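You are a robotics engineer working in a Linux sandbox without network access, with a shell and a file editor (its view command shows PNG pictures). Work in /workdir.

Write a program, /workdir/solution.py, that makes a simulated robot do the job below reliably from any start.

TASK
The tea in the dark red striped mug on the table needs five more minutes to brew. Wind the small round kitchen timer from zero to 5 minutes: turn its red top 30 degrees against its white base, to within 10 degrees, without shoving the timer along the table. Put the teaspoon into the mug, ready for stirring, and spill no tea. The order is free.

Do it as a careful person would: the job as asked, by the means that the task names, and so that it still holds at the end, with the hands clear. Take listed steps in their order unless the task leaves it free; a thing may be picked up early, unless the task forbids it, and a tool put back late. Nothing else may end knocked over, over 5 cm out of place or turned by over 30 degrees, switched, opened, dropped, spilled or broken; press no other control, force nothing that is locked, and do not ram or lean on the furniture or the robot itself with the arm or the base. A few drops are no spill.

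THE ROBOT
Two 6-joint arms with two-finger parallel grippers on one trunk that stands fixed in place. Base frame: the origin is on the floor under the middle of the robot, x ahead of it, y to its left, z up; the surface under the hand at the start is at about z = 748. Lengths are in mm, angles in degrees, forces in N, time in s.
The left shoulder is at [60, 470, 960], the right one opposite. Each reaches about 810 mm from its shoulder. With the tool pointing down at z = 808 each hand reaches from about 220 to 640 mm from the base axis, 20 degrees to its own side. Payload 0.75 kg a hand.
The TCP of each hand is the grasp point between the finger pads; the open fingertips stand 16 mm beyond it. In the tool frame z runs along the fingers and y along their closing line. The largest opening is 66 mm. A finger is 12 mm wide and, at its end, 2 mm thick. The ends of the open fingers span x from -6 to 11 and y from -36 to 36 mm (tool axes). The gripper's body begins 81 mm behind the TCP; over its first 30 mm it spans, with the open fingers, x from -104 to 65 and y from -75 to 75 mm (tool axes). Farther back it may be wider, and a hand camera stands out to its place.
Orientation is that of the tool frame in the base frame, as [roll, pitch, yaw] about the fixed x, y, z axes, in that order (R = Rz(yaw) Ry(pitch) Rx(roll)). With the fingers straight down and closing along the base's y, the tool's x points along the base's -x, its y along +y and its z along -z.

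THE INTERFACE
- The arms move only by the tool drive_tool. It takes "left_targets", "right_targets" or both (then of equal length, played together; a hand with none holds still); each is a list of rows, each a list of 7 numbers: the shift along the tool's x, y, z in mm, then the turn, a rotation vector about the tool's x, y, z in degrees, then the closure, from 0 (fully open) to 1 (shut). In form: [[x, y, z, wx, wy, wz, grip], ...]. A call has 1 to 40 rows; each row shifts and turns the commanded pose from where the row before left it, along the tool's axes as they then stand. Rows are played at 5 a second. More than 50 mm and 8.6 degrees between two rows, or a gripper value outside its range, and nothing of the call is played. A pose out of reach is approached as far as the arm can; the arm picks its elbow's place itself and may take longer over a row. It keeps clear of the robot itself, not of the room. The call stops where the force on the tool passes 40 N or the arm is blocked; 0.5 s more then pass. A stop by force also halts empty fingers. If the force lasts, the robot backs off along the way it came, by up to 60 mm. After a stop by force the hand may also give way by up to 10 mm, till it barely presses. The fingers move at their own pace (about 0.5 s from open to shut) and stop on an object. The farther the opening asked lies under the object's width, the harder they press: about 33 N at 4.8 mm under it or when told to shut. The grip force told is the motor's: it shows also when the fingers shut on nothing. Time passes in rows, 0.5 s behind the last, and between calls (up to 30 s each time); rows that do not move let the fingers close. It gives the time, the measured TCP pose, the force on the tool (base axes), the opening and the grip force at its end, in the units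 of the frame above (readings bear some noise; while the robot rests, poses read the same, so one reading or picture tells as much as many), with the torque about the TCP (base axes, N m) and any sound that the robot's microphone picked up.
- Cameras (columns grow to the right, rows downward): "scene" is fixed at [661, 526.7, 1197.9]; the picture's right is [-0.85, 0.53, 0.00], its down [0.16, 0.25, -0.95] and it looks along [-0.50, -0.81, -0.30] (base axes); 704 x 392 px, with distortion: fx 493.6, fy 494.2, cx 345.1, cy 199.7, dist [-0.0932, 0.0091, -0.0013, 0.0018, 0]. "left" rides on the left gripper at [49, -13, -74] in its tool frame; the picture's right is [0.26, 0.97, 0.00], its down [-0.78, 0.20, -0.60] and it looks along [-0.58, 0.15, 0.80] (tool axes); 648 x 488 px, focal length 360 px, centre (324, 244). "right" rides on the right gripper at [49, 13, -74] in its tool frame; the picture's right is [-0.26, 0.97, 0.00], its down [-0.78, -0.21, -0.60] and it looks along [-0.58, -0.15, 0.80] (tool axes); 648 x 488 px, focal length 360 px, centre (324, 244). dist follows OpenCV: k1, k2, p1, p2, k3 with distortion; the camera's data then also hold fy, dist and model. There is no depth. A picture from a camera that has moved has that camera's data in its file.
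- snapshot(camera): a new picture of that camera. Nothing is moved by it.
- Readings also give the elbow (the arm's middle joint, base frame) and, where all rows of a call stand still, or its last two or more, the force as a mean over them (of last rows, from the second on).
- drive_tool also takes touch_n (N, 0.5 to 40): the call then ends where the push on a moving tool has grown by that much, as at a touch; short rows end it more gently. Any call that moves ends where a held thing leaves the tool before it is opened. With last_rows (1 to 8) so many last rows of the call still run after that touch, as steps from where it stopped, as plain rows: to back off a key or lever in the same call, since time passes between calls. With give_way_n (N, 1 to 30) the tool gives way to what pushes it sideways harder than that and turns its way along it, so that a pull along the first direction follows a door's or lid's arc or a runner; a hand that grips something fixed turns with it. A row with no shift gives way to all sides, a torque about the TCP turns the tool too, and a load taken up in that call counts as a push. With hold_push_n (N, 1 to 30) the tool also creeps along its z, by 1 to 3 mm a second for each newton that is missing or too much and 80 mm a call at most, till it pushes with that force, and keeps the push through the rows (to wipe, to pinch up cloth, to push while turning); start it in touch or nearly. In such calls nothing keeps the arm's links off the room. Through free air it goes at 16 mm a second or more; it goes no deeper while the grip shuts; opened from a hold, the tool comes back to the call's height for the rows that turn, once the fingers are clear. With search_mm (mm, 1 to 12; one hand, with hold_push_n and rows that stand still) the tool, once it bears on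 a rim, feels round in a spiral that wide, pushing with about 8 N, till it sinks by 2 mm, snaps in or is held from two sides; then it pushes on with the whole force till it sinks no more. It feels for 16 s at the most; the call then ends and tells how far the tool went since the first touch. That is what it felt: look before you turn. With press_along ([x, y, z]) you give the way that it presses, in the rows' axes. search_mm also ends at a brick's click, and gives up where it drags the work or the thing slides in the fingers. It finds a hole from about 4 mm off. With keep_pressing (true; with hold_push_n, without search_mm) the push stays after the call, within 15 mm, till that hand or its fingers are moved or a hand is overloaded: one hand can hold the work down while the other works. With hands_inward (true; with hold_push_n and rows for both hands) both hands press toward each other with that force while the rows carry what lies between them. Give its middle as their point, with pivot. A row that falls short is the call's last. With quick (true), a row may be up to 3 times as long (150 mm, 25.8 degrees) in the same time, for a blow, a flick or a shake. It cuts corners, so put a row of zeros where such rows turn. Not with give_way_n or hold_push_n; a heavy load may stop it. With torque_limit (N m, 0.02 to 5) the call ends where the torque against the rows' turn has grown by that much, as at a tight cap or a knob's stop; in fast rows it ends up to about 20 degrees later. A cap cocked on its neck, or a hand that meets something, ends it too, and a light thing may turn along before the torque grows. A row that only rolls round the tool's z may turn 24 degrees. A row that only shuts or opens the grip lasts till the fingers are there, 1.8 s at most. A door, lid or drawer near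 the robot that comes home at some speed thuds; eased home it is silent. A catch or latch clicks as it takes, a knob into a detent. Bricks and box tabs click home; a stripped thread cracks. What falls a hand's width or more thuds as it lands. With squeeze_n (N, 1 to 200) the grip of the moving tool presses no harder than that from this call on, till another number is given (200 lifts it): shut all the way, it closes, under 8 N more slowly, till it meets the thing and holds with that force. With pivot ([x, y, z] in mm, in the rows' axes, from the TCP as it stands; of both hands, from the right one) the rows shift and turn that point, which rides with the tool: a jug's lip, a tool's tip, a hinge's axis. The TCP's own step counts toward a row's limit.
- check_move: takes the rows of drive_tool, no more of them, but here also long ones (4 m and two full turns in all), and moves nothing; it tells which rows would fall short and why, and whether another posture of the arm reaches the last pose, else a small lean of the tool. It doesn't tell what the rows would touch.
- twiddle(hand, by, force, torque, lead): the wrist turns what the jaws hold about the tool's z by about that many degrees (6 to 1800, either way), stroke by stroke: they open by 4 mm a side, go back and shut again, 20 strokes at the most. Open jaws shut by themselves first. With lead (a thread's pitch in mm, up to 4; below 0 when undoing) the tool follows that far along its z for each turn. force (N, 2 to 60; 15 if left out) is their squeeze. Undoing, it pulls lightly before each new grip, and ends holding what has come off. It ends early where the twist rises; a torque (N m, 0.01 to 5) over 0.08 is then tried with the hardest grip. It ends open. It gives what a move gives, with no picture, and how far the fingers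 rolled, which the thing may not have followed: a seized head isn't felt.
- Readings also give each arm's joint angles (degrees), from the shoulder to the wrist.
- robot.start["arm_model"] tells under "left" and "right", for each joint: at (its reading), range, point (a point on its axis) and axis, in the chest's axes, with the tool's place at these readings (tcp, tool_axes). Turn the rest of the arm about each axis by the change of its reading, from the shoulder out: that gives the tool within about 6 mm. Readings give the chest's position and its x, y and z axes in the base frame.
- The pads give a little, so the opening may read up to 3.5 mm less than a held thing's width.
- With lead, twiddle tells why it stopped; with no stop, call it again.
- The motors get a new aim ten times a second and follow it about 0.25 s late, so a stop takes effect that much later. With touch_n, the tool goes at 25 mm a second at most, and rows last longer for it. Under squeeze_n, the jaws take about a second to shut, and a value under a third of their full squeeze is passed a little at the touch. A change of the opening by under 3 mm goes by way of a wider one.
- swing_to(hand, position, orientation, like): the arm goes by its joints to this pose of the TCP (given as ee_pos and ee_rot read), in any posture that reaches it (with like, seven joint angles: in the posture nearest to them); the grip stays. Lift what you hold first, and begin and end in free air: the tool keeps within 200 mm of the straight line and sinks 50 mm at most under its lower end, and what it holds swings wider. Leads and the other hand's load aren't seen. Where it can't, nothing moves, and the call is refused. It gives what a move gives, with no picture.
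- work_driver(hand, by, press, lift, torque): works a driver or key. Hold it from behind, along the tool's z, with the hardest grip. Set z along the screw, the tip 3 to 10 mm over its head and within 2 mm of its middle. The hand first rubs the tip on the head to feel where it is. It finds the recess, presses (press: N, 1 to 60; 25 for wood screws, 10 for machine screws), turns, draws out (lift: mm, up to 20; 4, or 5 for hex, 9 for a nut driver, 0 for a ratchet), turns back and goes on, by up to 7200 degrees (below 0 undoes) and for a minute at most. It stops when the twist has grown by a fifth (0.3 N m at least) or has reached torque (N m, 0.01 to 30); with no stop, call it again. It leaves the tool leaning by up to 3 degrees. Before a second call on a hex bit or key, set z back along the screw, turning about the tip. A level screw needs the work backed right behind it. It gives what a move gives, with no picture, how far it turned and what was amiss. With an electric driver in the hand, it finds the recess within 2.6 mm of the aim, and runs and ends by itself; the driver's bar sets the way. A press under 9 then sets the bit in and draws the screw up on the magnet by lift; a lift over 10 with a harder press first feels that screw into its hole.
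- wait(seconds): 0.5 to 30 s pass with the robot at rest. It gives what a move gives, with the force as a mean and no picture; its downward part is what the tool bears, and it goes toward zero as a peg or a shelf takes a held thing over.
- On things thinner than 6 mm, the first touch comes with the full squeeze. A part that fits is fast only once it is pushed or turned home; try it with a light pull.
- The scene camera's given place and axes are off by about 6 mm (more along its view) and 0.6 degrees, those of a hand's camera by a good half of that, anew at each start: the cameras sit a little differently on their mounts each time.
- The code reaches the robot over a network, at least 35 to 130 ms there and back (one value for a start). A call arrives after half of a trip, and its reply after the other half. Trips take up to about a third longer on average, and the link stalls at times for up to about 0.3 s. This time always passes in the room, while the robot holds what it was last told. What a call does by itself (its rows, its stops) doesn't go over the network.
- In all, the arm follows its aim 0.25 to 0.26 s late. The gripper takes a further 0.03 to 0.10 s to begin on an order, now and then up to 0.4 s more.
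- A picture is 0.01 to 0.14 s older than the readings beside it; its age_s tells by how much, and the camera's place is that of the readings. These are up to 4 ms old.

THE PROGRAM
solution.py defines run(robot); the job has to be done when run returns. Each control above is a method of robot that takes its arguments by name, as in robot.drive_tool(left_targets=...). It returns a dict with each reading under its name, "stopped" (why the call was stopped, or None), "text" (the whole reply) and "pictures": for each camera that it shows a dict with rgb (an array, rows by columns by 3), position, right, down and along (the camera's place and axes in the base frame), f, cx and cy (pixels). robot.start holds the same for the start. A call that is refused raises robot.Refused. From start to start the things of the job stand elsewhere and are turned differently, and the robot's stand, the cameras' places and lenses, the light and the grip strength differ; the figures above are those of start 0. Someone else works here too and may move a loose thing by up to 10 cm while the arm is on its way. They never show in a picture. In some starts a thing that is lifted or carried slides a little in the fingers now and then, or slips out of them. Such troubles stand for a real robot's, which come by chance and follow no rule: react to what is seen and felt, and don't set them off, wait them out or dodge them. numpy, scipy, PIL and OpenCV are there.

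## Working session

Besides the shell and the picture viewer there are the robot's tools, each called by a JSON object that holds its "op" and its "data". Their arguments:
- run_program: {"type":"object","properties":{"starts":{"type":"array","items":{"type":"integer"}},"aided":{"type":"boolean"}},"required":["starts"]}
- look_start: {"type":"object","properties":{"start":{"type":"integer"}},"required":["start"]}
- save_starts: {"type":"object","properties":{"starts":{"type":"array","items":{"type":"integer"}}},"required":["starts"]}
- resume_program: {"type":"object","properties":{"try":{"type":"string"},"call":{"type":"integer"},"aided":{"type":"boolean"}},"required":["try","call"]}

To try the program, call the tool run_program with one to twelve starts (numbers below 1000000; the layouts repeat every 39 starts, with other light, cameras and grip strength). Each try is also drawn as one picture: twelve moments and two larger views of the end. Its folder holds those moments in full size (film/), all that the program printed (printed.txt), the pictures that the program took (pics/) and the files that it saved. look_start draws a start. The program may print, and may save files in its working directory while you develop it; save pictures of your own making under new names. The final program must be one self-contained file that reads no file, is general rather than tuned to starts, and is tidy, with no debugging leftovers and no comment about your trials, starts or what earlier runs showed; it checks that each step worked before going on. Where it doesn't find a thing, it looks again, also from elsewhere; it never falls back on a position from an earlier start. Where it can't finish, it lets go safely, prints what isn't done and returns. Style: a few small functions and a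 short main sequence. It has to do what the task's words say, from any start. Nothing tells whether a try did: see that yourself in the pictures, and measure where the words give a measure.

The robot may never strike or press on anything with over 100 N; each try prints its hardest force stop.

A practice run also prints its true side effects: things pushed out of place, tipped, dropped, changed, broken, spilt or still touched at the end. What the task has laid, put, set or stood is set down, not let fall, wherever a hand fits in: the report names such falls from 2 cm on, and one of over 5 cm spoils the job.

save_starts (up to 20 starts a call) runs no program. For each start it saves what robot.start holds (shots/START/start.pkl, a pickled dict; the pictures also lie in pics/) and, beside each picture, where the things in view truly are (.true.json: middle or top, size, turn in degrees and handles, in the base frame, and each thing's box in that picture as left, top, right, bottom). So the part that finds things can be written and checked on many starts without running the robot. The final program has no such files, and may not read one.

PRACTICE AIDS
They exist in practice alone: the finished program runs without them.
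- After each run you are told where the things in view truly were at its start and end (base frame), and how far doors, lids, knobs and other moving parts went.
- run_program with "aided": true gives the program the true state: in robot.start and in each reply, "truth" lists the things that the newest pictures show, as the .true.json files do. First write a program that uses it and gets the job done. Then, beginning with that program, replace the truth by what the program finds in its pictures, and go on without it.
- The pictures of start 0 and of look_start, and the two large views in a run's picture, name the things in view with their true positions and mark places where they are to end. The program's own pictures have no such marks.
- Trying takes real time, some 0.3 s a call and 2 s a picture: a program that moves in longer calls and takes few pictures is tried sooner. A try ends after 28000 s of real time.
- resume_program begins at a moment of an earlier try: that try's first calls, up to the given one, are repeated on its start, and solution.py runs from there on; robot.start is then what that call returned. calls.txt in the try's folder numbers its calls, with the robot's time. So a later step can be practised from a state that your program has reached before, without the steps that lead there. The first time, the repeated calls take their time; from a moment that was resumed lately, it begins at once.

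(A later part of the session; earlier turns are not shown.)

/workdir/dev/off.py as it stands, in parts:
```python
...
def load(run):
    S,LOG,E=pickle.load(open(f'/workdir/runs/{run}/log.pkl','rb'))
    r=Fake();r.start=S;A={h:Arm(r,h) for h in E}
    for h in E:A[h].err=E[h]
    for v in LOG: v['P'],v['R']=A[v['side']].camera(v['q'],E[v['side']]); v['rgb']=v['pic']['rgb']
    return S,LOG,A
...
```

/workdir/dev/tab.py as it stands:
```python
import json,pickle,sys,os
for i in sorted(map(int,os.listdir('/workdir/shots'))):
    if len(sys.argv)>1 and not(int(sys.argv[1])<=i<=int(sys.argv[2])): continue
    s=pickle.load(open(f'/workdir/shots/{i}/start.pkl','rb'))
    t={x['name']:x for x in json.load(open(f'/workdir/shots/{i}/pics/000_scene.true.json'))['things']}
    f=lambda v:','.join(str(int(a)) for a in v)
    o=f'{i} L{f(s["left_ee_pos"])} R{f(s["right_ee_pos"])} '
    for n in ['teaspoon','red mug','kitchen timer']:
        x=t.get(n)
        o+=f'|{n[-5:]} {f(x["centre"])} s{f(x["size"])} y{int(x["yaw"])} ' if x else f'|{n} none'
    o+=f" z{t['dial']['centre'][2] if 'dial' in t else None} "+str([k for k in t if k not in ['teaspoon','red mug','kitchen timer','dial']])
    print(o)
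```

```bash
cd /workdir && cat dev/t1.py dev/off.py dev/vis.py dev/tv.py dev/grid.py; python3 dev/tab.py 2>/dev/null | head -40
```

```text
def run(robot):
  try:
    T=truth(robot.start)
    L,R=Arm(robot,'left'),Arm(robot,'right')
    L.sync();R.sync()
    d=np.array(T['dial']['centre']); a,o=(L,R) if d[1]>0 else (R,L)
    park(o); V=survey(a); say([find_dial(v,d) for v in V])
    rad=d-a.pt[0]; h=np.degrees(np.arctan2(rad[1],rad[0])); G=np.array([3,0,9.])
    tilt=np.degrees(np.arcsin(max(0,(np.hypot(*rad[:2])-570)/245)))
    say('tilt',tilt,h)
    def tr(tag):
        t=truth(a.last); p,A=a.pose()
        say(tag,'G-d',p+A@G-d,'w',a.width,'F',a.force,'lead',a.aim-a.q,'dial',t['dial']['now'],t['dial']['centre'],t.get('kitchen timer',{}).get('yaw'),t.get('kitchen timer',{}).get('tilt'),'t',a.last['clock'])
    def band():
        A=attitude(h,max(20,tilt)); a.go(d+[0,0,45]-A@G-40*turn([0,0,h])[:,0],A); return a.snap('band')
    a.go(d+[0,0,130]-40*turn([0,0,h])[:,0],attitude(h,max(20,tilt)))
    d=find_dial(band(),d); say('dial',d)
    A=attitude(h+15,tilt)
    a.line(d+[0,0,45]-A@G,A)
    a.line(d+[0,0,32]-A@G,A); d=find_dial(a.snap('hover'),d); say('dial',d); tr('hover')
    for z in [22,16,9,3,-3]:
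        a.line(d+[0,0,z]-A@G,A,step=4,hold=0); tr(f'z{z}')
        if z in(16,-3): say('dial',find_dial(a.snap('down'),d))
    a.jaws(0,squeeze_n=25); tr('shut'); a.snap('shut')
    p,A=a.pose(); c=p+A@G; dn=A.T@[0,0,-1]
    a.drive([[*(dn*3),0,0,0,1]]*3); tr('press')
    for k in range(1,4):
        a.drive([[0,0,0,*(dn*2.5),1]]*4,pivot=G.tolist()); tr(f'turn{k}')
    a.snap('turned')
    a.drive([[*(-dn*3),0,0,0,1]]*3); tr('unpress')
    p,A=a.fk(a.aim)[:2]; B=A@turn(dn*30); a.aim=a.ik(p+A@G-B@G,B,a.aim)
    a.jaws(66); tr('open'); p,B=a.pose()
    a.line(p+[0,0,50],B,step=8); tr('up')
    say('dial',find_dial(band(),d)); tr('end')
  finally:
    pickle.dump((robot.start,LOG,{'left':L.err,'right':R.err}),open('log.pkl','wb'))
from arm1 import *
from grid import grid
class Fake: pass
def load(run):
    S,LOG,E=pickle.load(open(f'/workdir/runs/{run}/log.pkl','rb'))
    r=Fake();r.start=S;A={h:Arm(r,h) for h in E}
    for h in E:A[h].err=E[h]
    for v in LOG: v['P'],v['R']=A[v['side']].camera(v['q'],E[v['side']]); v['rgb']=v['pic']['rgb']
    return S,LOG,A
def rays(v,u): return np.c_[(u-[323.5,243.5])/359.5,np.ones(len(u))]@v['R'].T
def proj(v,X):
    c=(X-v['P'])@v['R']; return c[...,:2]/c[...,2:]*359.5+[323.5,243.5]
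def sample(v,X):
    u=proj(v,X).astype(np.float32); return cv2.remap(v['rgb'],u[...,0],u[...,1],cv2.INTER_CUBIC)
from scipy.optimize import minimize
from scipy.ndimage import map_coordinates
TABLE=748.
def ring(*radii):
    a=np.radians(np.arange(0,360,5)); return np.vstack([np.c_[r*np.cos(a),r*np.sin(a),0*a] for r in radii])
def spoon_points(lo,hi,fracs,extra=0):
    s=np.arange(lo,hi,1.5)
    w=np.interp(s,[0,3,12,45,80,87,97,111,122,131,135],[1.5,4,5.5,4,2.3,3,10,13,11,6,1]); z=np.interp(s,[0,78,95,135],[1.5,7,5,5])
    return np.vstack([np.c_[s,f*(w+extra),z] for f in fracs])
END=np.array([[-2.5,y,1.5] for y in np.linspace(-3,3,12)])
SHAPES={'spoon':(0,[('grey',spoon_points(1,86,(-.75,0,.75))),('grey',spoon_points(88,135,(-.85,-.4,.4,.85))),('wood',np.vstack([spoon_points(0,86,(-1,1),2),END])),('wood',np.vstack([spoon_points(88,136,(-1,1),2.5),END+[140,0,3]]))]),
 'mug':(94,[('red',ring(37)),('white',ring(31,33)),('not red',ring(42))]),
 'timer':(52,[('red',ring(8,18,25,28)),('red',ring(28)),('not red',ring(34,37))])}
def finger_mask(arm,width):
    own=dict(P=arm.mount[0]+arm.err[9:],R=turn(arm.err[6:9])@arm.mount[1]); m=np.ones((488,648),np.float32)
    for sg in(-1,1):
        X=np.array([[x,sg*(width/2+y),z] for xs,ys,z in[((-2.5,9.5),(-.6,3),16.5),((-19,27),(-.6,19),-32),((-28,33),(-.6,60),-48)] for x in xs for y in ys])
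        cv2.fillConvexPoly(m,cv2.convexHull(proj(own,X).astype(np.int32)),0)
    return m
def features(v,arm):
    r,g,b=np.moveaxis(cv2.GaussianBlur(v['rgb'],(0,0),.7).astype(np.float32)+4,2,0)
    sat=np.clip((r-b)/(r+b),0,1); valid=finger_mask(arm,v['width'])
    local=cv2.medianBlur((255*np.where(valid>0,sat,np.median(sat[valid>0]))).astype(np.uint8),101)/255+.01
    grey=np.clip((.85-sat/local)/.25,0,1)*(local>.15); red=np.clip(((r-g)/(r+g)-.8*np.maximum(g-b,0)/(g+b)-.05)/.12,0,1)
    white=np.clip((.32-abs(r-b)/(r+b))/.08,0,1)*np.clip((g-45)/20,0,1)*(1-red)
    v['f']={k:(x*valid).astype(np.float32) for k,x in {'grey':grey,'wood':1-grey,'red':red,'not red':1-red,'white':white,'valid':valid}.items()}
def scan(v,name):
    z,parts=SHAPES[name]; step=2.
    X=np.stack(np.meshgrid(np.arange(170,720,step),np.arange(-560,460,step),[TABLE+z+3*(z==0)]),-1)[:,:,0]
    u=proj(v,X).astype(np.float32); u[(X-v['P'])@v['R'][:,2]<30]=-9
    top={k:cv2.remap(v['f'][k],u,None,cv2.INTER_LINEAR) for k in {'valid'}|{k for k,_ in parts}}
    best=(0,None)
    for a in range(0,360,3) if name=='spoon' else [0]:
        sc=1
        for k,P in parts:
            c=np.round((P@turn([0,0,a]).T)[:,:2]/step).astype(int); lo=np.minimum(c.min(0),0); K=np.zeros((np.maximum(c.max(0),0)-lo+1)[::-1],np.float32)
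            np.add.at(K,(c[:,1]-lo[1],c[:,0]-lo[0]),1/len(c))
            f=lambda im:cv2.filter2D(im,-1,K,anchor=tuple(map(int,-lo)),borderType=cv2.BORDER_CONSTANT)
            sc=sc*f(top[k])
        if sc.max()>best[0]: best=(sc.max(),np.r_[X.reshape(-1,3)[sc.argmax()][:2],TABLE+z,a])
    return best
def score(v,name,x,need=.7,parts=None):
    sc=1;R=turn([0,0,x[3]])
    for k,P in parts or SHAPES[name][1]:
        u=proj(v,P@R.T+x[:3]).T[::-1]
        sc*=map_coordinates(v['f'][k],u,order=1).mean()/max(map_coordinates(v['f']['valid'],u,order=1).mean(),need)
    return sc
def refine(V,name,x,**kw):
    r=minimize(lambda y:-np.mean([score(v,name,y,**kw) for v in V])+((y[2]-x[2])/40)**2,x,method='Nelder-Mead',options=dict(initial_simplex=np.vstack([x,x+2*np.eye(4)]),xatol=.1,fatol=1e-3))
    return -r.fun,r.x
from off import *
import sys
exec(open('vis.py').read())
S,LOG,A=load(sys.argv[1]);ims=[];t0=time.time()
for v in LOG[eval(sys.argv[2])]:
    features(v,A[v['side']]); im=(v['rgb'][:,:,::-1]+(1-v['f']['valid'][...,None])*[50,0,0]).clip(0,255).astype(np.uint8).copy()
    for i,name in enumerate(SHAPES):
        s0,x=scan(v,name)
        if x is None: continue
        s,x=refine([v],name,x)
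        cv2.putText(im,f'{name} {s0:.2f} {s:.2f} {x.round().astype(int)}',(5,400+28*i),0,.85,(0,255,255),2)
        if s>.15:
          for k,P in SHAPES[name][1][2:]:
            for u in proj(v,P@turn([0,0,x[3]]).T+x[:3]): cv2.circle(im,tuple(map(int,u)),2,(0,255,0),-1)
    ims.append(cv2.resize(im,None,fx=.48,fy=.48,interpolation=cv2.INTER_AREA))
cv2.imwrite('g.png',grid(ims,5));print((time.time()-t0)/len(ims))
import sys,cv2,numpy as np,os
def grid(ims,cols):
    h=max(i.shape[0] for i in ims);w=max(i.shape[1] for i in ims)
    ims=[np.pad(i,((0,h-i.shape[0]),(0,w-i.shape[1]),(0,0))) for i in ims]
    while len(ims)%cols: ims.append(np.zeros_like(ims[0]))
    return np.vstack([np.hstack(ims[i:i+cols]) for i in range(0,len(ims),cols)])
if __name__=='__main__':
    out,cols,sc=sys.argv[1],int(sys.argv[2]),float(sys.argv[3])
    ims=[]
    for f in sys.argv[4:]:
        im=cv2.imread(f); im=cv2.resize(im,None,fx=sc,fy=sc,interpolation=cv2.INTER_AREA if sc<1 else cv2.INTER_CUBIC)
        cv2.putText(im,os.path.basename(f)[:-4],(4,14),0,0.5,(0,255,255),1); ims.append(im)
    cv2.imwrite(out,grid(ims,cols))
0 L289,11,1056 R307,-284,1160 |spoon 487,-168,752 s135,26,8 y-154 |d mug 428,-288,796 s115,78,95 y-15 |timer 319,13,765 s62,62,34 y115  z796.0 ['lid', 'orange juice bottle']
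1 L288,21,1071 R326,-262,1130 |spoon 497,-180,752 s135,26,8 y1 |d mug 490,-355,796 s115,78,95 y146 |timer 314,33,765 s62,62,34 y149  z796.0 ['lid', 'orange juice bottle', 'bread bin lid']
2 L290,7,1026 R343,-289,1078 |spoon 352,-337,752 s135,26,8 y75 |d mug 493,-196,796 s115,78,95 y-85 |timer 456,-23,765 s62,62,34 y138  z796.0 ['lid', 'orange juice bottle', 'bread bin lid', 'satsuma']
3 L282,67,1088 R340,-243,1069 |spoon 329,-145,752 s135,26,8 y-8 |d mug 534,-261,796 s115,78,95 y77 |timer 556,70,765 s62,62,34 y-103  z796.0 ['lid', 'orange juice bottle']
4 L349,60,1028 R290,-202,1120 |spoon 433,-174,752 s135,26,8 y-100 |d mug 587,-173,796 s115,78,95 y-74 |timer 420,114,765 s62,62,34 y-31  z796.0 ['lid']
5 L348,63,1027 R294,-196,1134 |spoon 388,-147,752 s135,26,8 y-9 |d mug 519,-191,796 s115,78,95 y-84 |timer 394,98,765 s62,62,34 y-102  z796.0 ['orange juice bottle', 'bread bin lid', 'kitchen scale tare button']
6 L344,84,1028 R327,-260,1126 |spoon 558,-82,752 s135,26,8 y18 |d mug 551,-313,796 s115,78,95 y-67 |timer 387,82,765 s62,62,34 y-177  z796.0 ['lid', 'orange juice bottle', 'bread bin lid']
7 L283,62,1052 R320,-150,1029 |spoon 337,-102,752 s135,26,8 y-22 |d mug 545,-197,796 s115,78,95 y-131 |timer 359,156,765 s62,62,34 y-87  z796.0 ['lid', 'orange juice bottle']
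8 L288,-20,1026 R386,-421,1059 |spoon 327,-288,752 s135,26,8 y-142 |d mug 499,-327,796 s115,78,95 y-54 |timer 513,-20,765 s62,62,34 y-15  z796.0 ['lid', 'orange juice bottle', 'satsuma', 'bread bin lid', 'apple']
9 L395,470,1036 R271,-359,1153 |spoon 263,-186,752 s135,26,8 y76 |d mug 507,-347,796 s115,78,95 y113 |kitchen timer none z796.0 ['lid', 'orange juice bottle', 'bread bin lid']
10 L317,159,1029 R337,-104,1028 |spoon 374,-131,752 s135,26,8 y-91 |d mug 540,-27,796 s115,78,95 y-29 |timer 300,172,765 s62,62,34 y-141  z796.0 ['lid', 'orange juice bottle', 'bread bin lid', 'kitchen scale tare button']
11 L289,0,1026 R360,-369,1108 |spoon 286,-218,752 s135,26,8 y15 |d mug 504,-157,796 s115,78,95 y83 |timer 399,-43,765 s62,62,34 y-39  z796.0 ['lid', 'orange juice bottle']
12 L282,69,1071 R313,-277,1138 |spoon 557,-163,752 s135,26,8 y-38 |d mug 538,-363,796 s115,78,95 y-81 |timer 496,118,765 s62,62,34 y65  z796.0 ['lid', 'orange juice bottle']
13 L401,591,1015 R314,-276,1138 |spoon 326,-171,752 s135,26,8 y128 |d mug 433,-323,796 s115,78,95 y34 |kitchen timer none z796.0 ['lid', 'orange juice bottle']
14 L351,49,1028 R372,-292,1064 |spoon 386,-249,752 s135,26,8 y38 |d mug 539,-130,796 s115,78,95 y98 |timer 326,9,765 s62,62,34 y-61  z796.0 ['lid', 'orange juice bottle', 'bread bin lid', 'satsuma']
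15 L347,72,1028 R318,-155,1066 |spoon 394,-174,752 s135,26,8 y-128 |d mug 529,-86,796 s115,78,95 y-101 |timer 382,122,765 s62,62,34 y-2  z796.0 ['lid', 'bread bin lid', 'orange juice bottle', 'kitchen scale tare button']
16 L353,26,1026 R362,-355,1133 |spoon 390,-104,752 s135,26,8 y-137 |d mug 490,-290,796 s115,78,95 y133 |timer 444,26,765 s62,62,34 y-113  z796.0 ['lid', 'bread bin lid', 'orange juice bottle', 'kitchen scale tare button']
17 L265,117,1067 R327,-131,1028 |spoon 378,-229,752 s135,26,8 y66 |d mug 523,-5,796 s115,78,95 y20 |timer 338,130,765 s62,62,34 y108  z796.0 ['lid', 'orange juice bottle', 'kitchen scale tare button']
18 L324,141,1029 R342,-87,1028 |spoon 486,-92,752 s135,26,8 y-175 |d mug 545,16,796 s115,78,95 y112 |timer 528,223,765 s62,62,34 y173  z796.0 ['lid', 'orange juice bottle']
19 L289,-7,1027 R345,-364,1102 |spoon 359,-304,752 s135,26,8 y-33 |d mug 581,-212,796 s115,78,95 y70 |timer 356,46,765 s62,62,34 y-177  z796.0 ['lid', 'orange juice bottle']
```

View /workdir/start0/pics/000_scene.png

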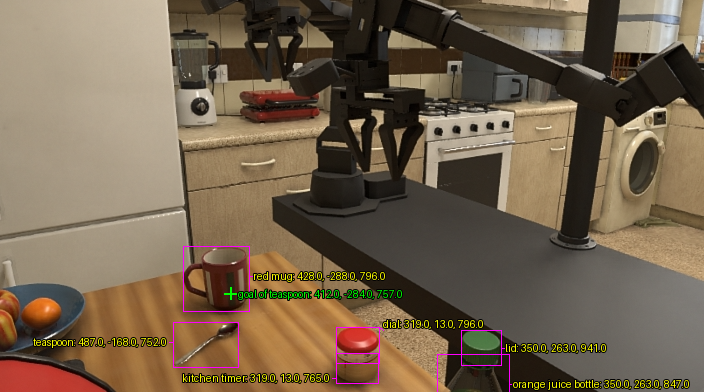

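View /workdir/dev/g.png

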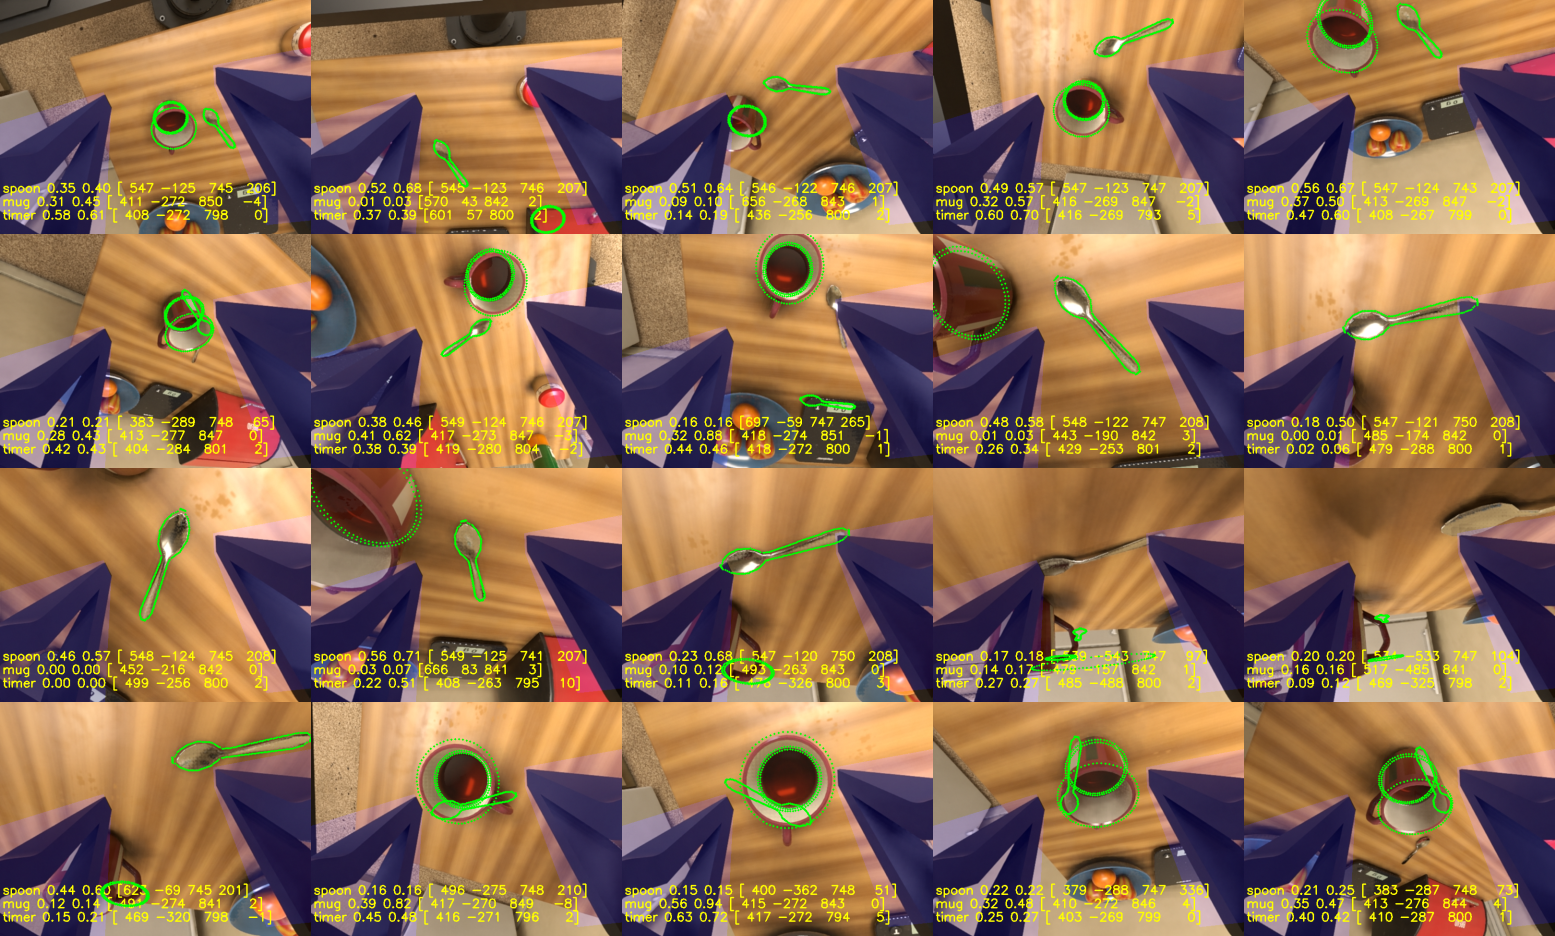

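```bash
cd /workdir && python3 -c "
import pickle,numpy as np
S=pickle.load(open('shots/0/start.pkl','rb'))
print(S.keys())
for k,v in S['arm_model']['right'].items(): print(k,v)
"; cat shots/0/pics/*scene.true.json | head -c 1500; cat runs/007_start0/log.txt | head -20
```

```text
dict_keys(['stopped', 'text', 'clock', 'left_ee_pos', 'left_ee_rot', 'left_wrist_force', 'left_torque', 'left_width', 'left_grasp_force', 'left_joint angles', 'left_elbow', 'right_ee_pos', 'right_ee_rot', 'right_wrist_force', 'right_torque', 'right_width', 'right_grasp_force', 'right_joint angles', 'right_elbow', 'chest position', 'chest axes', 'pictures', 'arm_model'])
at [36.98, -6.3, 0.0, 77.63, -0.12, 109.05, 36.8]
range [[-175.0, 175.0], [-104.0, 70.0], [0.0, 0.0], [2.0, 178.0], [-175.0, 175.0], [-105.0, 126.0], [-175.0, 175.0]]
point [[60.0, -470.0, -48.1], [60.0, -470.0, 0.0], [60.0, -470.0, 0.0], [81.0, -454.2, 304.7], [232.3, -340.2, 368.8], [308.0, -283.3, 400.8], [307.6, -283.8, 296.0]]
axis [[0.0, 0.0, 1.0], [-0.6015, 0.7989, 0.0], [0.0, 0.0, 0.0], [-0.6015, 0.7989, 0.0], [0.7568, 0.5698, 0.3201], [-0.601, 0.7993, -0.0019], [-0.0041, -0.0055, -1.0]]
slides [False, False, False, False, False, False, False]
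tcp [307.3, -284.4, 201.0]
tool_axes [[-1.0, -0.0016, 0.0033], [-0.0016, 1.0, -0.0055], [-0.0033, -0.0055, -1.0]]
{"time_s": 0.0, "things": [{"name": "dial", "centre": [319.0, 13.0, 796.0], "moves": "turns", "axis": [0.0, 0.0, -1.0], "pivot": [319.0, 13.0, 787.0], "now": 0.0, "shut_open": [0.0, 355.0], "box": [336, 327, 379, 363]}, {"name": "teaspoon", "centre": [487.0, -168.0, 752.0], "size": [135.0, 26.0, 8.0], "yaw": -154.0, "tilt": 0, "foot_top_z": [748.0, 756.0], "box": [173, 322, 238, 367]}, {"name": "red mug", "centre": [428.0, -288.0, 796.0], "size": [115.0, 78.0, 95.0], "yaw": -15.0, "tilt": 0, "foot_top_z": [748.0, 843.0], "box": [183, 246, 249, 311]}, {"name": "lid", "centre": [350.0, 263.0, 941.0], "size": [34.0, 34.0, 16.0], "yaw": -90.0, "tilt": 0, "foot_top_z": [933.0, 949.0], "box": [461, 330, 501, 365]}, {"name": "kitchen timer", "centre": [319.0, 13.0, 765.0], "size": [62.0, 62.0, 34.0], "yaw": 115.0, "tilt": 0, "foot_top_z": [748.0, 782.0], "box": [336, 353, 378, 383]}, {"name": "orange juice bottle", "centre": [350.0, 263.0, 847.0], "size": [68.0, 68.0, 198.0], "yaw": -90.0, "tilt": 0, "foot_top_z": [748.0, 946.0], "box": [437, 354, 509, 409]}]}right [ 0.    0.04  0.1   4.31 -2.31 -1.85  0.03 -0.16  0.02  2.38 -2.94 -1.23] 918 567 1.4733021
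spoon [ 480.07 -151.07  862.14]
spoon [ 493.41 -145.24  861.12]
spoon [ 464.09 -173.83  861.12]
spoon [ 407.64 -188.98  867.36]
spoon [ 482.85 -120.87  853.13]
spoon [ 470.08 -101.65  813.01]
spoon [ 473.32 -118.74  786.87]
spoon [ 480.91 -106.45  879.37]
mug [ 440.51 -269.7   945.72]
mug [ 422.4  -272.6   916.35]
mug [ 354.83 -268.02  923.55]
mug [ 374.11 -341.38  923.55]
mug [ 298.66 -264.96  891.6 ]
left [ 0.    0.27 -0.28  0.46  2.05 -0.42  0.16 -0.17 -0.04  3.87  2.39  2.89] 1487 1143 1.7317252669999998
timer [ 281.11   13.23 1003.71]
no ik [ 281.11   13.23 1003.71]
timer [311.04   7.42 856.85]
timer [300.61  25.48 853.47]
timer [291.38  41.46 843.16]
```

```bash
mkdir -p /workdir/src && cd /workdir/src && cat > a_arm.py <<'EOF'
"""Put the teaspoon into the mug of tea, then wind the kitchen timer to five minutes.

Each arm first calibrates its joints from its own pictures and then works in its own frame.
Lengths are in mm, angles in degrees. The pose of a thing is (x, y, z of the table, yaw).
"""
import itertools

import cv2
import numpy as np
from scipy.optimize import least_squares
from scipy.spatial.transform import Rotation

TABLE = 748.0
UP = np.array([0.0, 0.0, 1.0])
OPEN = 66.0
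JOINTS = [0, 1, 3, 4, 5, 6]
STIFFNESS = np.array([43, 265, 227, 78, 37, 10.4])  # N m / rad
# How far a joint's command has to lead it, against friction and weight, as its angle rises or falls.
LEADS = np.array([[0.11, -0.3, 0.0, 0.1, 0.15, 0.15], [-0.11, -2.4, -0.7, -0.1, -0.2, -0.15]])
# Expected size of the errors: six joint offsets, the camera's turn and its shift on the mount.
ERROR_SCALE = np.array([0.01, 0.5, 0.5, 3, 3, 3, 0.3, 0.3, 0.3, 2.5, 2.5, 2.5])
# Places (x, y, z, heading, tilt) from which the left hand surveys the table; mirrored for the right.
SURVEY = [(300, 300, 1060, 0, -15), (300, 120, 1030, -10, -20), (400, 120, 1010, 40, 0),
          (430, 220, 1010, 70, -10), (380, 220, 1010, 0, 20), (330, 420, 1010, -45, 5),
          (450, 300, 1020, -90, -10), (460, 300, 1010, -20, -15)]


class Trouble(Exception):
    """A step did not work."""


def turn(vector):
    return Rotation.from_rotvec(vector, degrees=True).as_matrix()


def turn_vector(matrix):
    return Rotation.from_matrix(matrix).as_rotvec(degrees=True)


def toward(heading):
    return turn(UP * heading)[:, 0]


def bearing(vector):
    return np.degrees(np.arctan2(vector[1], vector[0]))


def wrap(angle, period=360):
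    return (angle + period / 2) % period - period / 2


def apart(a, b):
    """Distance along the table."""
    return np.linalg.norm(a[..., :2] - b[..., :2], axis=-1)


def attitude(heading, tilt=0, cant=0):
    """Tool axes: fingers down, -x toward heading, fingers tilted that way and canted sideways."""
    return turn([0, 0, heading]) @ turn([cant, 0, 0]) @ turn([0, 180 - tilt, 0])


def camera_axes(picture):
    return Rotation.from_matrix(np.transpose([picture[k] for k in ("right", "down", "along")])).as_matrix()


class Arm:
    """One arm: its kinematics, their errors, and moves that allow for the joints' friction."""

    def __init__(self, robot, side):
        self.robot, self.side, self.sign = robot, side, 1 if side == "left" else -1
        model, chest = robot.start["arm_model"][side], np.array(robot.start["chest position"])
        self.at, self.axes, self.limits, points = (
            np.array(model[key])[JOINTS] for key in ("at", "axis", "range", "point"))
        self.points, self.tcp = points + chest, model["tcp"] + chest
        self.tool = Rotation.from_matrix(np.transpose(model["tool_axes"])).as_matrix()
        self.shoulder = self.points[1]
        self.leads, self.errors, self.grip, self.aim = LEADS.copy(), np.zeros(12), 0.0, None
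        self.read(robot.start)
        picture, (place, axes) = robot.start["pictures"][side], self.pose()
        self.mount = axes.T @ (picture["position"] - place), axes.T @ camera_axes(picture)

    def forward(self, joints):
        """The TCP's place, its axes and its Jacobian."""
        rotation, shift, axes, points = np.eye(3), np.zeros(3), [], []
        for axis, point, step in zip(self.axes, self.points, turn(self.axes * (joints - self.at)[:, None])):
            axes.append(rotation @ axis)
            points.append(rotation @ point + shift)
            shift, rotation = shift + rotation @ (point - step @ point), rotation @ step
        place = rotation @ self.tcp + shift
        return place, rotation @ self.tool, np.hstack([np.radians(np.cross(axes, place - points)), axes]).T

    def inverse(self, place, axes, joints):
        """Joint angles near the given ones for a pose, or None."""
        for _ in range(40):
            now, now_axes, jacobian = self.forward(joints)
            miss = np.r_[place - now, turn_vector(axes @ now_axes.T)]
            if abs(miss).max() < 0.01:
                return joints
            step = np.linalg.lstsq(jacobian, miss)[0]
            joints = joints + step * min(1, 20 / abs(step).max())
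        return None

    def posture(self, place, axes):
        """Joint readings that truly give a pose, away from limits and a straight wrist, or None."""
        guess = np.array([-self.sign * bearing(place - self.shoulder), 10, 90, 0, 80, 0])
        joints = self.inverse(place, axes, guess)
        if joints is None:
            return None
        if wrap(joints[4]) < 0:
            joints = joints * [1, 1, 1, 1, -1, 1] + [0, 0, 0, 180, 0, 180]
        joints = wrap(joints - self.errors[:6])
        inside = (joints > self.limits[:, 0] + 3).all() and (joints < self.limits[:, 1] - 3).all()
        return joints if inside and joints[2] > 20 and joints[4] > 15 else None

    def pose(self):
        return self.forward(self.joints + self.errors[:6])[:2]

    def camera(self, joints, errors):
        place, axes, _ = self.forward(joints + errors[:6])
        return place + axes @ (self.mount[0] + errors[9:]), axes @ turn(errors[6:9]) @ self.mount[1]

    def read(self, reply):
        self.reading = [reply[f"{self.side}_{key}"] for key in ("ee_pos", "ee_rot", "joint angles")]
        place, angles, joints = map(np.array, self.reading)
        finer = self.inverse(place, Rotation.from_euler("xyz", angles, degrees=True).as_matrix(), joints[JOINTS])
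        self.joints = joints[JOINTS] if finer is None else finer
        self.width = reply[f"{self.side}_width"]

    def anchor(self):
        """Make the commanded pose known, by commanding the one that is read."""
        if self.aim is None:
            (place, angles, joints), self.aim = self.reading, self.joints
            self.read(self.robot.swing_to(hand=self.side, position=place, orientation=angles, like=joints))

    def command(self, aims, **options):
        """Send joint aims as rows of tool steps."""
        for first in range(0, len(aims), 40):
            part = aims[first:first + 40]
            poses = [self.forward(aim) for aim in [self.aim, *part]]
            rows = [np.r_[a[1].T @ (b[0] - a[0]), turn_vector(a[1].T @ b[1]), self.grip].tolist()
                    for a, b in zip(poses, poses[1:])]
            reply = self.robot.drive_tool(**{f"{self.side}_targets": rows}, **options)
            self.read(reply)
            cut_short = reply["stopped"] or next((key for key in reply if "out of reach" in key), None)
            self.aim = None if cut_short else part[-1]
            if cut_short:
                raise Trouble(f"a move was cut short: {cut_short}")

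    def follow(self, path, free=True):
        """Move the joints along a path; in free air, learn how far their commands must lead."""
        self.anchor()
        start, lead, aims = self.joints, self.aim - self.joints, []
        for joints, step in zip(path, np.diff([start, *path], axis=0)):
            lead = lead + np.clip(np.where(step > 0, *self.leads) - lead, -5 * abs(step), 5 * abs(step))
            lead = np.clip(lead, self.leads[1] - 0.3, self.leads[0] + 0.3)
            aims.append(joints + lead)
        self.command(aims + aims[-1:])
        for row, sign in enumerate((1, -1)):
            moved = free & (sign * step > 0.05) & (sign * (self.joints - start) > 0.15)
            seen = np.clip(self.aim - self.joints, LEADS[row] - 0.7, LEADS[row] + 0.7)
            self.leads[row] += moved * 0.5 * (seen - self.leads[row])

    def swing(self, place, axes):
        """Go to a pose by way of the joints, over the things on the table."""
        goal = self.posture(place, axes)
        if goal is None:
            raise Trouble("a pose is out of reach")
        poses = [self.forward(joints) for joints in np.linspace(self.joints, goal, 11)]
        rows = max(max(np.linalg.norm(b[0] - a[0]) / 30, np.linalg.norm(turn_vector(a[1].T @ b[1])) / 6)
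                   for a, b in zip(poses, poses[1:]))
        self.follow(np.linspace(self.joints, goal, int(10 * rows) + 2)[1:])

    def line(self, place, axes, step=15, free=True):
        """Go to a pose in a straight line."""
        start, start_axes = self.pose()
        twist, path = turn_vector(axes @ start_axes.T), [self.joints + self.errors[:6]]
        rows = int(max(np.linalg.norm(place - start) / step, np.linalg.norm(twist) / 5)) + 1
        for part in np.arange(1, rows + 1) / rows:
            path.append(self.inverse(start + part * (place - start), turn(part * twist) @ start_axes, path[-1]))
            if path[-1] is None:
                raise Trouble("a pose is out of reach")
        self.follow(path[1:] - self.errors[:6], free)

    def jaws(self, width, squeeze=200):
        self.anchor()
        self.grip = 1 - width / OPEN
        self.command([self.aim], squeeze_n=squeeze)

    def look(self):
        picture = self.robot.snapshot(camera=self.side)["pictures"][self.side]
        axes = camera_axes(picture) @ self.mount[1].T
        joints = self.inverse(picture["position"] - axes @ self.mount[0], axes, self.joints)
        return View(self, picture, self.joints if joints is None else joints)


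EOF
cat > b_view.py <<'EOF'
def ramp(values, zero, one):
    return np.clip((values - zero) / (one - zero), 0, 1)


class View:
    """A hand camera's picture, where it was taken from, and maps of how much each pixel shows of a colour."""

    def __init__(self, arm, picture, joints):
        self.arm, self.joints, self.width, self.rgb = arm, joints, arm.width, picture["rgb"]
        self.focal, self.centre = picture["f"], np.array([picture["cx"], picture["cy"]]) - 0.5
        self.develop()

    def develop(self):
        self.place, self.axes = self.arm.camera(self.joints, self.arm.errors)
        seen = self.past_fingers()
        r, g, b = np.moveaxis(cv2.GaussianBlur(self.rgb, (0, 0), 0.7).astype(np.float32) + 4, 2, 0)
        warmth = np.clip((r - b) / (r + b), 0, 1)
        filled = np.where(seen, warmth, np.median(warmth[seen]))
        around = cv2.medianBlur((255 * filled).astype(np.uint8), 101) / 255 + 0.01
        steel = ramp(warmth / around, 0.85, 0.6) * (around > 0.15)
        red = ramp((r - g) / (r + g) - 0.8 * np.maximum(g - b, 0) / (g + b), 0.05, 0.17)
        scarlet = red * ramp(r / g, 1.7, 2.2) * ramp(r / np.median(r[seen]), 0.5, 0.75)
        white = ramp(abs(r - b) / (r + b), 0.32, 0.24) * ramp(g, 45, 65) * (1 - red)
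        maps = {"seen": 1, "steel": steel, "not steel": 1 - steel, "red": red, "not red": 1 - red,
                "scarlet": scarlet, "white": white}
        self.maps = {name: (seen * values).astype(np.float32) for name, values in maps.items()}

    def past_fingers(self):
        seen = np.ones(self.rgb.shape[:2], np.uint8)
        for side in (-1, 1):
            corners = [[x, side * (self.width / 2 + y), z]
                       for xs, thick, z in FINGER for x in xs for y in (-0.6, thick)]
            outline = self.pixels(np.array(corners), self.on_tool(self.arm.errors))
            cv2.fillConvexPoly(seen, cv2.convexHull(outline.astype(np.int32)), 0)
        return seen > 0

    def on_tool(self, errors):
        """The camera's place and axes in the tool's frame."""
        return self.arm.mount[0] + errors[9:], turn(errors[6:9]) @ self.arm.mount[1]

    def pixels(self, points, camera=None):
        place, axes = camera or (self.place, self.axes)
        local = (points - place) @ axes
        return np.clip(local[..., :2] / np.maximum(local[..., 2:], 1e-3) * self.focal + self.centre, -9999, 9999)

    def rays(self, pixels):
        return np.c_[(pixels - self.centre) / self.focal, np.ones(len(pixels))]

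    def sample(self, image, points, camera=None):
        return cv2.remap(image, self.pixels(points, camera).astype(np.float32), None, cv2.INTER_LINEAR)


def grid(xs, ys, z):
    return np.stack(np.meshgrid(xs, ys, [z]), -1)[:, :, 0]


def matched_rays(views):
    """Features seen in two views: the views' numbers, and the rays in each camera's own axes."""
    sift, found, pairs = cv2.SIFT_create(1500, contrastThreshold=0.012), [], []
    for view in views:
        points, marks = sift.detectAndCompute(cv2.cvtColor(view.rgb, cv2.COLOR_RGB2GRAY), None)
        found.append((view.rays([point.pt for point in points]), np.sqrt(marks / marks.sum(1)[:, None])))
    for (i, (rays_i, marks_i)), (j, (rays_j, marks_j)) in itertools.combinations(enumerate(found), 2):
        for best, second in cv2.BFMatcher().knnMatch(marks_i, marks_j, k=2):
            a, b = rays_i[best.queryIdx], rays_j[best.trainIdx]
            if best.distance < 0.75 * second.distance and np.linalg.norm(a - b) > 0.01:
                pairs.append((i, j, a, b))
    return map(np.array, zip(*pairs))


def fingertip_pixels(views):
    """Where the front corners of the open fingertips lie in the pictures."""
    view, still = views[0], np.median([view.rgb[..., 0] for view in views], 0).astype(np.uint8)
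    corners = []
    for side in (-1, 1):
        patch = grid(np.arange(-8, 24, 0.1), side * np.arange(18, 48, 0.1), FINGERTIPS[0, 2])
        shades = view.sample(still, patch, view.arm.mount)
        dark = patch[cv2.threshold(shades, 0, 1, cv2.THRESH_BINARY_INV | cv2.THRESH_OTSU)[1] > 0]
        corners.append(dark[np.argmax(dark @ [1, -side, 0])])
    return view.pixels(np.array(corners), view.arm.mount)


def calibrate(arm, views):
    """Find the arm's errors that make matched rays meet and put the fingertips where they are seen."""
    (i, j, rays_i, rays_j), tips = matched_rays(views), fingertip_pixels(views)

    def ray_misses(errors):
        places, axes = map(np.array, zip(*[arm.camera(view.joints, errors) for view in views]))
        a, b = np.einsum("nij,nj->ni", axes[i], rays_i), np.einsum("nij,nj->ni", axes[j], rays_j)
        across_a, across_b = np.cross(places[j] - places[i], a), np.cross(places[j] - places[i], b)
        return views[0].focal * (across_a * b).sum(1) / np.sqrt((across_a ** 2 + across_b ** 2).sum(1))

    def misses(errors, weights):
        tip_misses = views[0].pixels(FINGERTIPS, views[0].on_tool(errors)) - tips
        return np.r_[weights * ray_misses(errors), 3 * tip_misses.ravel(), errors / ERROR_SCALE]

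    errors = np.zeros(12)
    for scale in (20, 10, 5, 2, 1, 0.7, 0.5, 0.5):
        weights = 1 / scale / (1 + (ray_misses(errors) / (2 * scale)) ** 2)
        errors = least_squares(misses, errors, x_scale=ERROR_SCALE, max_nfev=3, args=(weights,)).x
    if (abs(ray_misses(errors)) < 1).sum() < 60:
        raise Trouble(f"the {arm.side} arm could not be calibrated")
    arm.errors = errors
    for view in views:
        view.develop()


def likeness(view, shape, poses):
    """From 0 to 1, how well a view shows a shape at each pose. A shape is a list of (colour, points)."""
    result, turned = 1, turn(poses[:, 3:] * UP).transpose(0, 2, 1)
    for colour, points in shape:
        world = points @ turned + poses[:, None, :3]
        shown, seen = (view.sample(view.maps[name], world).mean(1) for name in (colour, "seen"))
        result = result * shown / np.maximum(seen, 0.7)
    return result


def fit(views, shape, pose, spread):
    """The likeness and the pose, near the given one, at which the views show a shape best."""
    random = np.random.default_rng(0)
    poses = pose + random.normal(size=(300, 4)) * spread
    for _ in range(7):
        scores = np.mean([likeness(view, shape, poses) for view in views], 0)
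        best = poses[np.argsort(-scores)[:20]]
        poses = random.multivariate_normal(best.mean(0), 1.5 * np.cov(best.T), 120)
    return scores.max(), best.mean(0)


def spot(view, thing, table):
    """The likeness and the pose of what looks most like the thing anywhere in a view."""
    places = grid(np.arange(*thing["x"], 2.0), np.arange(*thing["y"], 2.0), table)
    scores = 1
    for colour, points in thing["blob"]:
        kernel = np.histogram2d(points[:, 1], points[:, 0], [np.arange(-45, 46, 2)] * 2)[0] / len(points)
        scores = scores * cv2.filter2D(view.sample(view.maps[colour], places + UP * points[0, 2]), -1, kernel)
    peaks = np.where(scores == cv2.dilate(scores, np.ones((9, 9))), scores, 0)
    poses = np.array([[*place, yaw] for place in places.reshape(-1, 3)[np.argsort(-peaks.ravel())[:8]]
                      for yaw in thing["yaws"]])
    return fit([view], thing["shape"], poses[likeness(view, thing["shape"], poses).argmax()], [3, 3, 0, 2])


def pick_out(views, thing, table):
    """The thing's pose on which the views agree best, or None."""
    poses = np.array([spot(view, thing, table)[1] for view in views])
    scores = np.array([likeness(view, thing["shape"], poses) for view in views])
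    own = scores.diagonal()
    agree = (apart(poses[:, None], poses) < 15) & (own > thing["least"])
    best = (agree @ own + 0.1 * own).argmax()
    if not agree[best].any():
        return None
    chosen = list(itertools.compress(views, agree[best]))
    return fit(chosen, thing["shape"], poses[best], [2, 2, 4 * (len(chosen) > 1), 1])[1]


EOF
cat > a2_shapes.py <<'EOF'
def ring(height, *radii):
    return np.array([radius * toward(angle) + height * UP for radius in radii for angle in range(0, 360, 5)])


def spoon_points(start, end, across, margin=0.0):
    """Points along the lying spoon, whose origin is the middle of its bowl, at fractions of its half width."""
    x = np.arange(start, end, 1.5)
    half = np.interp(x, [-111, -108, -99, -66, -31, -24, -14, 0, 11, 20, 24], [1.5, 4, 5.5, 4, 2.3, 3, 10, 13, 11, 6, 1])
    z = np.interp(x, [-111, -33, -16], [1.5, 7, 5])
    return np.vstack([np.c_[x, part * (half + margin), z] for part in across])


# Sections through a finger: its x range, its thickness and its z in the tool's frame.
FINGER = [((-2.5, 9.5), 3, 16.5), ((-19, 27), 19, -32), ((-28, 33), 60, -48)]
FINGERTIPS = np.array([[8.2, -33.2, 16], [8.2, 33.2, 16]])
SPOON_HANDLE = [("steel", spoon_points(-110, -25, (-0.75, 0, 0.75))),
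                ("not steel", np.vstack([spoon_points(-111, -25, (-1, 1), 2), spoon_points(-115, -113, np.linspace(-2, 2, 6))]))]
SPOON_BOWL = [("steel", spoon_points(-23, 24, (-0.85, -0.4, 0.4, 0.85))),
              ("not steel", np.vstack([spoon_points(-23, 25, (-1, 1), 2.5), spoon_points(26, 28, np.linspace(-3, 3, 6))]))]
MUG_RIM = [("red", ring(94, 37)), ("white", ring(94, 31, 33)), ("not red", ring(94, 42))]
MUG_HANDLE = [("red", grid(np.arange(45, 68, 2), [-2, 0, 2], 82).reshape(-1, 3))]
TIMER_TOP = [("scarlet", ring(53, 8, 18, 25)), ("red", ring(53, 28)), ("not red", ring(53, 35, 38))]
SPOON = {"name": "teaspoon", "shape": SPOON_HANDLE + SPOON_BOWL, "least": 0.3, "yaws": range(0, 360, 2),
         "blob": [("steel", ring(5, 3, 7, 10)), ("not steel", ring(5, 26, 30))], "x": (170, 700), "y": (-520, 160)}
MUG = {"name": "mug", "shape": MUG_RIM, "least": 0.27, "yaws": [0], "blob": MUG_RIM, "x": (220, 720), "y": (-520, 200)}
TIMER = {"name": "timer", "shape": TIMER_TOP, "least": 0.5, "yaws": [0], "blob": TIMER_TOP, "x": (180, 660), "y": (-220, 420)}


EOF
cd /workdir/dev && cat > tv2.py <<'EOF'
import sys,pickle,time,types
exec(''.join(open('/workdir/src/'+f).read() for f in('a_arm.py','a2_shapes.py','b_view.py')))
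from grid import grid as G
np.set_printoptions(precision=1,suppress=True,linewidth=200)
S,LOG,E=pickle.load(open(f'/workdir/runs/{sys.argv[1]}/log.pkl','rb'))
r=types.SimpleNamespace(start=S);A={h:Arm(r,h) for h in E}
V=[]
for v in LOG:
    a=A[v['side']];a.width=v['width'];w=View(a,v['pic'],v['q']);w.tag=v['tag'];V.append(w)
for h in A:
    U=[v for v in V if v.arm is A[h] and v.tag=='survey']
    if not U: continue
    t=time.time();calibrate(A[h],U);print(h,A[h].errors,time.time()-t,U[0].focal)
    for th in (SPOON,MUG,TIMER):
        t=time.time();print(th['name'],pick_out(U,th,TABLE),time.time()-t)
        print('   ',*[f'{s:.2f}@{p[0]:.0f},{p[1]:.0f}' for s,p in[spot(v,th,TABLE) for v in U]])
print([(t['name'],t['centre'],t.get('yaw')) for t in S['truth']][:4])
EOF
python3 tv2.py 007_start0; python3 tv2.py 009_start3; python3 tv2.py 009_start8
```

```text
Traceback (most recent call last):
  File "/workdir/dev/tv2.py", line 2, in <module>
    exec(''.join(open('/workdir/src/'+f).read() for f in('a_arm.py','a2_shapes.py','b_view.py')))
    ~~~~^^^^^^^^^^^^^^^^^^^^^^^^^^^^^^^^^^^^^^^^^^^^^^^^^^^^^^^^^^^^^^^^^^^^^^^^^^^^^^^^^^^^^^^^^
  File "<string>", line 216, in <module>
NameError: name 'grid' is not defined
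Traceback (most recent call last):
  File "/workdir/dev/tv2.py", line 2, in <module>
    exec(''.join(open('/workdir/src/'+f).read() for f in('a_arm.py','a2_shapes.py','b_view.py')))
    ~~~~^^^^^^^^^^^^^^^^^^^^^^^^^^^^^^^^^^^^^^^^^^^^^^^^^^^^^^^^^^^^^^^^^^^^^^^^^^^^^^^^^^^^^^^^^
  File "<string>", line 216, in <module>
NameError: name 'grid' is not defined
Traceback (most recent call last):
  File "/workdir/dev/tv2.py", line 2, in <module>
    exec(''.join(open('/workdir/src/'+f).read() for f in('a_arm.py','a2_shapes.py','b_view.py')))
    ~~~~^^^^^^^^^^^^^^^^^^^^^^^^^^^^^^^^^^^^^^^^^^^^^^^^^^^^^^^^^^^^^^^^^^^^^^^^^^^^^^^^^^^^^^^^^
  File "<string>", line 216, in <module>
NameError: name 'grid' is not defined
```

```bash
cd /workdir/src && python3 - <<'EOF'
b=open('b_view.py').read()
g='''def grid(xs, ys, z):
    return np.stack(np.meshgrid(xs, ys, [z]), -1)[:, :, 0]


'''
open('b_view.py','w').write(b.replace(g,''))
a=open('a2_shapes.py').read()
open('a2_shapes.py','w').write(g+a)
EOF
cd ../dev; python3 tv2.py 007_start0; python3 tv2.py 009_start3; python3 tv2.py 009_start8;python3 tv2.py 009_start5
```

```text
left [ 0.   0.4 -0.3  0.4  2.  -0.8  0.2 -0.1 -0.4  2.7  2.9  2. ] 1.3945591449737549 359.5
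teaspoon [634.5 169.1 748.6 267.8] 0.9156436920166016
    0.20@630,164 0.32@636,165 0.00@592,15 0.09@608,146 0.31@640,155 0.22@640,114 0.47@513,-119 0.20@608,149
mug None 0.37465357780456543
    0.06@685,208 0.04@569,174 0.04@585,195 0.03@532,187 0.14@695,196 0.15@602,24 0.03@585,25 0.09@688,192
timer [313.7  12.5 748.   -0.5] 0.4549717903137207
    0.41@604,346 0.57@599,51 0.33@609,325 0.07@590,174 0.38@598,336 0.32@595,89 0.61@314,13 0.41@620,348
right [  0.    0.4  -1.4   4.3   0.4 -13.7  -2.2   1.1  15.9  -6.3  15.7 -31.4] 1.3999338150024414 359.5
teaspoon [ 445.8 -175.2  757.3  203.1] 0.9541738033294678
    0.22@698,-175 0.58@447,-189 0.52@448,-178 0.20@379,-511 0.14@463,-257 0.18@674,85 0.38@434,-172 0.19@698,-172
mug [ 403.5 -277.3  748.    -0.8] 0.41197657585144043
    0.26@422,-268 0.03@594,32 0.12@703,-380 0.23@407,-284 0.28@404,-277 0.25@416,-260 0.17@399,-265 0.26@400,-267
timer [308.3  50.6 748.   -1.3] 0.47953081130981445
    0.00@183,-219 0.41@621,43 0.00@183,-219 0.00@183,-219 0.00@183,-219 0.41@612,53 0.77@308,51 0.00@183,-219
[('dial', [319.0, 13.0, 796.0], None), ('teaspoon', [487.0, -168.0, 752.0], -154.0), ('red mug', [428.0, -288.0, 796.0], -15.0), ('lid', [350.0, 263.0, 941.0], -90.0)]
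left [ 0.  -0.2 -0.3  1.7  1.8 -4.4 -0.   0.1 -0.1 -3.   2.4  4.1] 1.1765902042388916 359.5
teaspoon [ 362.6 -153.8  748.   349.4] 0.9002854824066162
    0.22@208,136 0.16@211,136 0.00@522,39 0.00@623,105 0.08@547,62 0.17@693,-26 0.44@363,-154 0.07@616,152
mug None 0.392467737197876
    0.02@526,196 0.05@511,83 0.03@591,194 0.00@331,197 0.03@519,200 0.15@635,42 0.04@462,-127 0.02@708,168
timer [547.7  67.1 752.3  -2.2] 0.5755641460418701
    0.39@610,390 0.88@551,64 0.32@616,374 0.37@625,386 0.26@603,158 0.79@551,63 0.94@550,64 0.25@622,273
[('dial', [556.0, 70.0, 796.0], None), ('teaspoon', [329.0, -145.0, 752.0], -8.0), ('red mug', [534.0, -261.0, 796.0], 77.0), ('lid', [350.0, 303.0, 941.0], -90.0)]
right [ 0.  -0.   0.   0.8 -0.9 -4.4 -0.1 -0.   0.   8.1  0.9 -4. ] 0.9776108264923096 359.5
teaspoon [ 295.4 -313.3  746.4  218.7] 0.9522197246551514
    0.48@295,-313 0.42@295,-314 0.72@296,-311 0.63@296,-312 0.24@614,-478 0.53@296,-314 0.37@301,-314 0.19@658,-267
mug [ 490.6 -312.1  760.9    4.1] 0.4398200511932373
    0.23@484,-310 0.03@576,43 0.27@495,-312 0.29@493,-313 0.25@495,-313 0.26@494,-310 0.28@495,-312 0.29@494,-312
timer [514.8 -17.7 748.9   4. ] 0.5791869163513184
    0.00@183,-219 0.97@516,-17 0.95@514,-16 0.00@183,-219 0.89@515,-17 0.30@609,96 0.95@517,-17 0.00@183,-219
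[('dial', [513.0, -20.0, 796.0], None), ('teaspoon', [327.0, -288.0, 752.0], -142.0), ('red mug', [499.0, -327.0, 796.0], -54.0), ('lid', [300.0, 194.0, 941.0], -90.0)]
left [ 0.  -0.5 -0.7  3.1  1.4  1.8  0.4 -0.  -0.3  0.8 -3.   0.5] 1.0524685382843018 359.5
teaspoon [681.1  38.  748.  352.6] 0.9236874580383301
    0.02@209,166 0.43@682,38 0.01@387,148 0.18@166,148 0.01@570,57 0.23@643,-37 0.41@421,-166 0.02@372,97
mug None 0.3844907283782959
    0.10@661,195 0.05@317,89 0.12@350,109 0.02@522,155 0.06@722,159 0.14@593,34 0.13@616,9 0.12@399,163
timer [389.3  91.5 752.2   3.7] 0.5607771873474121
    0.39@573,389 0.95@391,91 1.00@390,91 0.29@579,149 0.33@565,154 0.32@561,113 0.94@385,88 0.72@385,90
[('dial', [394.0, 98.0, 796.0], None), ('teaspoon', [388.0, -147.0, 752.0], -9.0), ('red mug', [519.0, -191.0, 796.0], -84.0), ('kitchen timer', [394.0, 98.0, 765.0], -102.0)]
```

```bash
cd /workdir/dev && cat > old.py <<'EOF'
import sys,pickle,time,types
exec(''.join(open('/workdir/src/'+f).read() for f in('a_arm.py','a2_shapes.py','b_view.py')))
from grid import grid as G
np.set_printoptions(precision=1,suppress=True,linewidth=200)
def loadold(run):
    S,LOG,E=pickle.load(open(f'/workdir/runs/{run}/log.pkl','rb'))
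    r=types.SimpleNamespace(start=S);A={h:Arm(r,h) for h in E}
    V=[]
    for v in LOG:
        a=A[v['side']];a.errors=E[v['side']];a.width=v['width'];w=View(a,v['pic'],v['q']);w.tag=v['tag'];V.append(w)
    return S,A,V
EOF
cat > tv3.py <<'EOF'
from old import *
ims=[]
for run in ['007_start0','009_start3','009_start5','009_start8']:
    S,A,V=loadold(run)
    for h in A:
        U=[v for v in V if v.arm is A[h] and v.tag=='survey']
        if not U: continue
        t=fingertip_pixels(U);print(run,h,t.ravel(),U[0].pixels(FINGERTIPS,A[h].mount).ravel())
        for im in(np.median([v.rgb for v in U],0),np.percentile([v.rgb for v in U],75,0)):
            im=im.astype(np.uint8)[...,::-1].copy()
            for u in t: cv2.circle(im,tuple(map(int,u)),3,(0,255,0),1)
            for side in(-1,1):
                cv2.polylines(im,[U[0].pixels(np.array([[x,side*y,16] for x,y in[(-8,18),(24,18),(24,48),(-8,48)]]),A[h].mount).astype(np.int32)],True,(255,0,0))
            ims.append(im[40:300,130:600])
cv2.imwrite('g.png',G(ims,4))
EOF
python3 tv3.py
```

```text
007_start0 left [193.8 150.6 432.7 209.7] [208.  142.3 444.2 200. ]
007_start0 right [218.9 197.7 373.2  90.1] [199.8 196.6 437.3 138.3]
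009_start3 left [189.5 131.  442.3 193.9] [203.4 138.6 441.7 197.1]
009_start5 left [218.  145.  452.2 204.2] [205.3 138.5 442.8 196.9]
009_start8 right [212.9 212.7 431.8 160.7] [199.2 195.6 437.  137.3]
```

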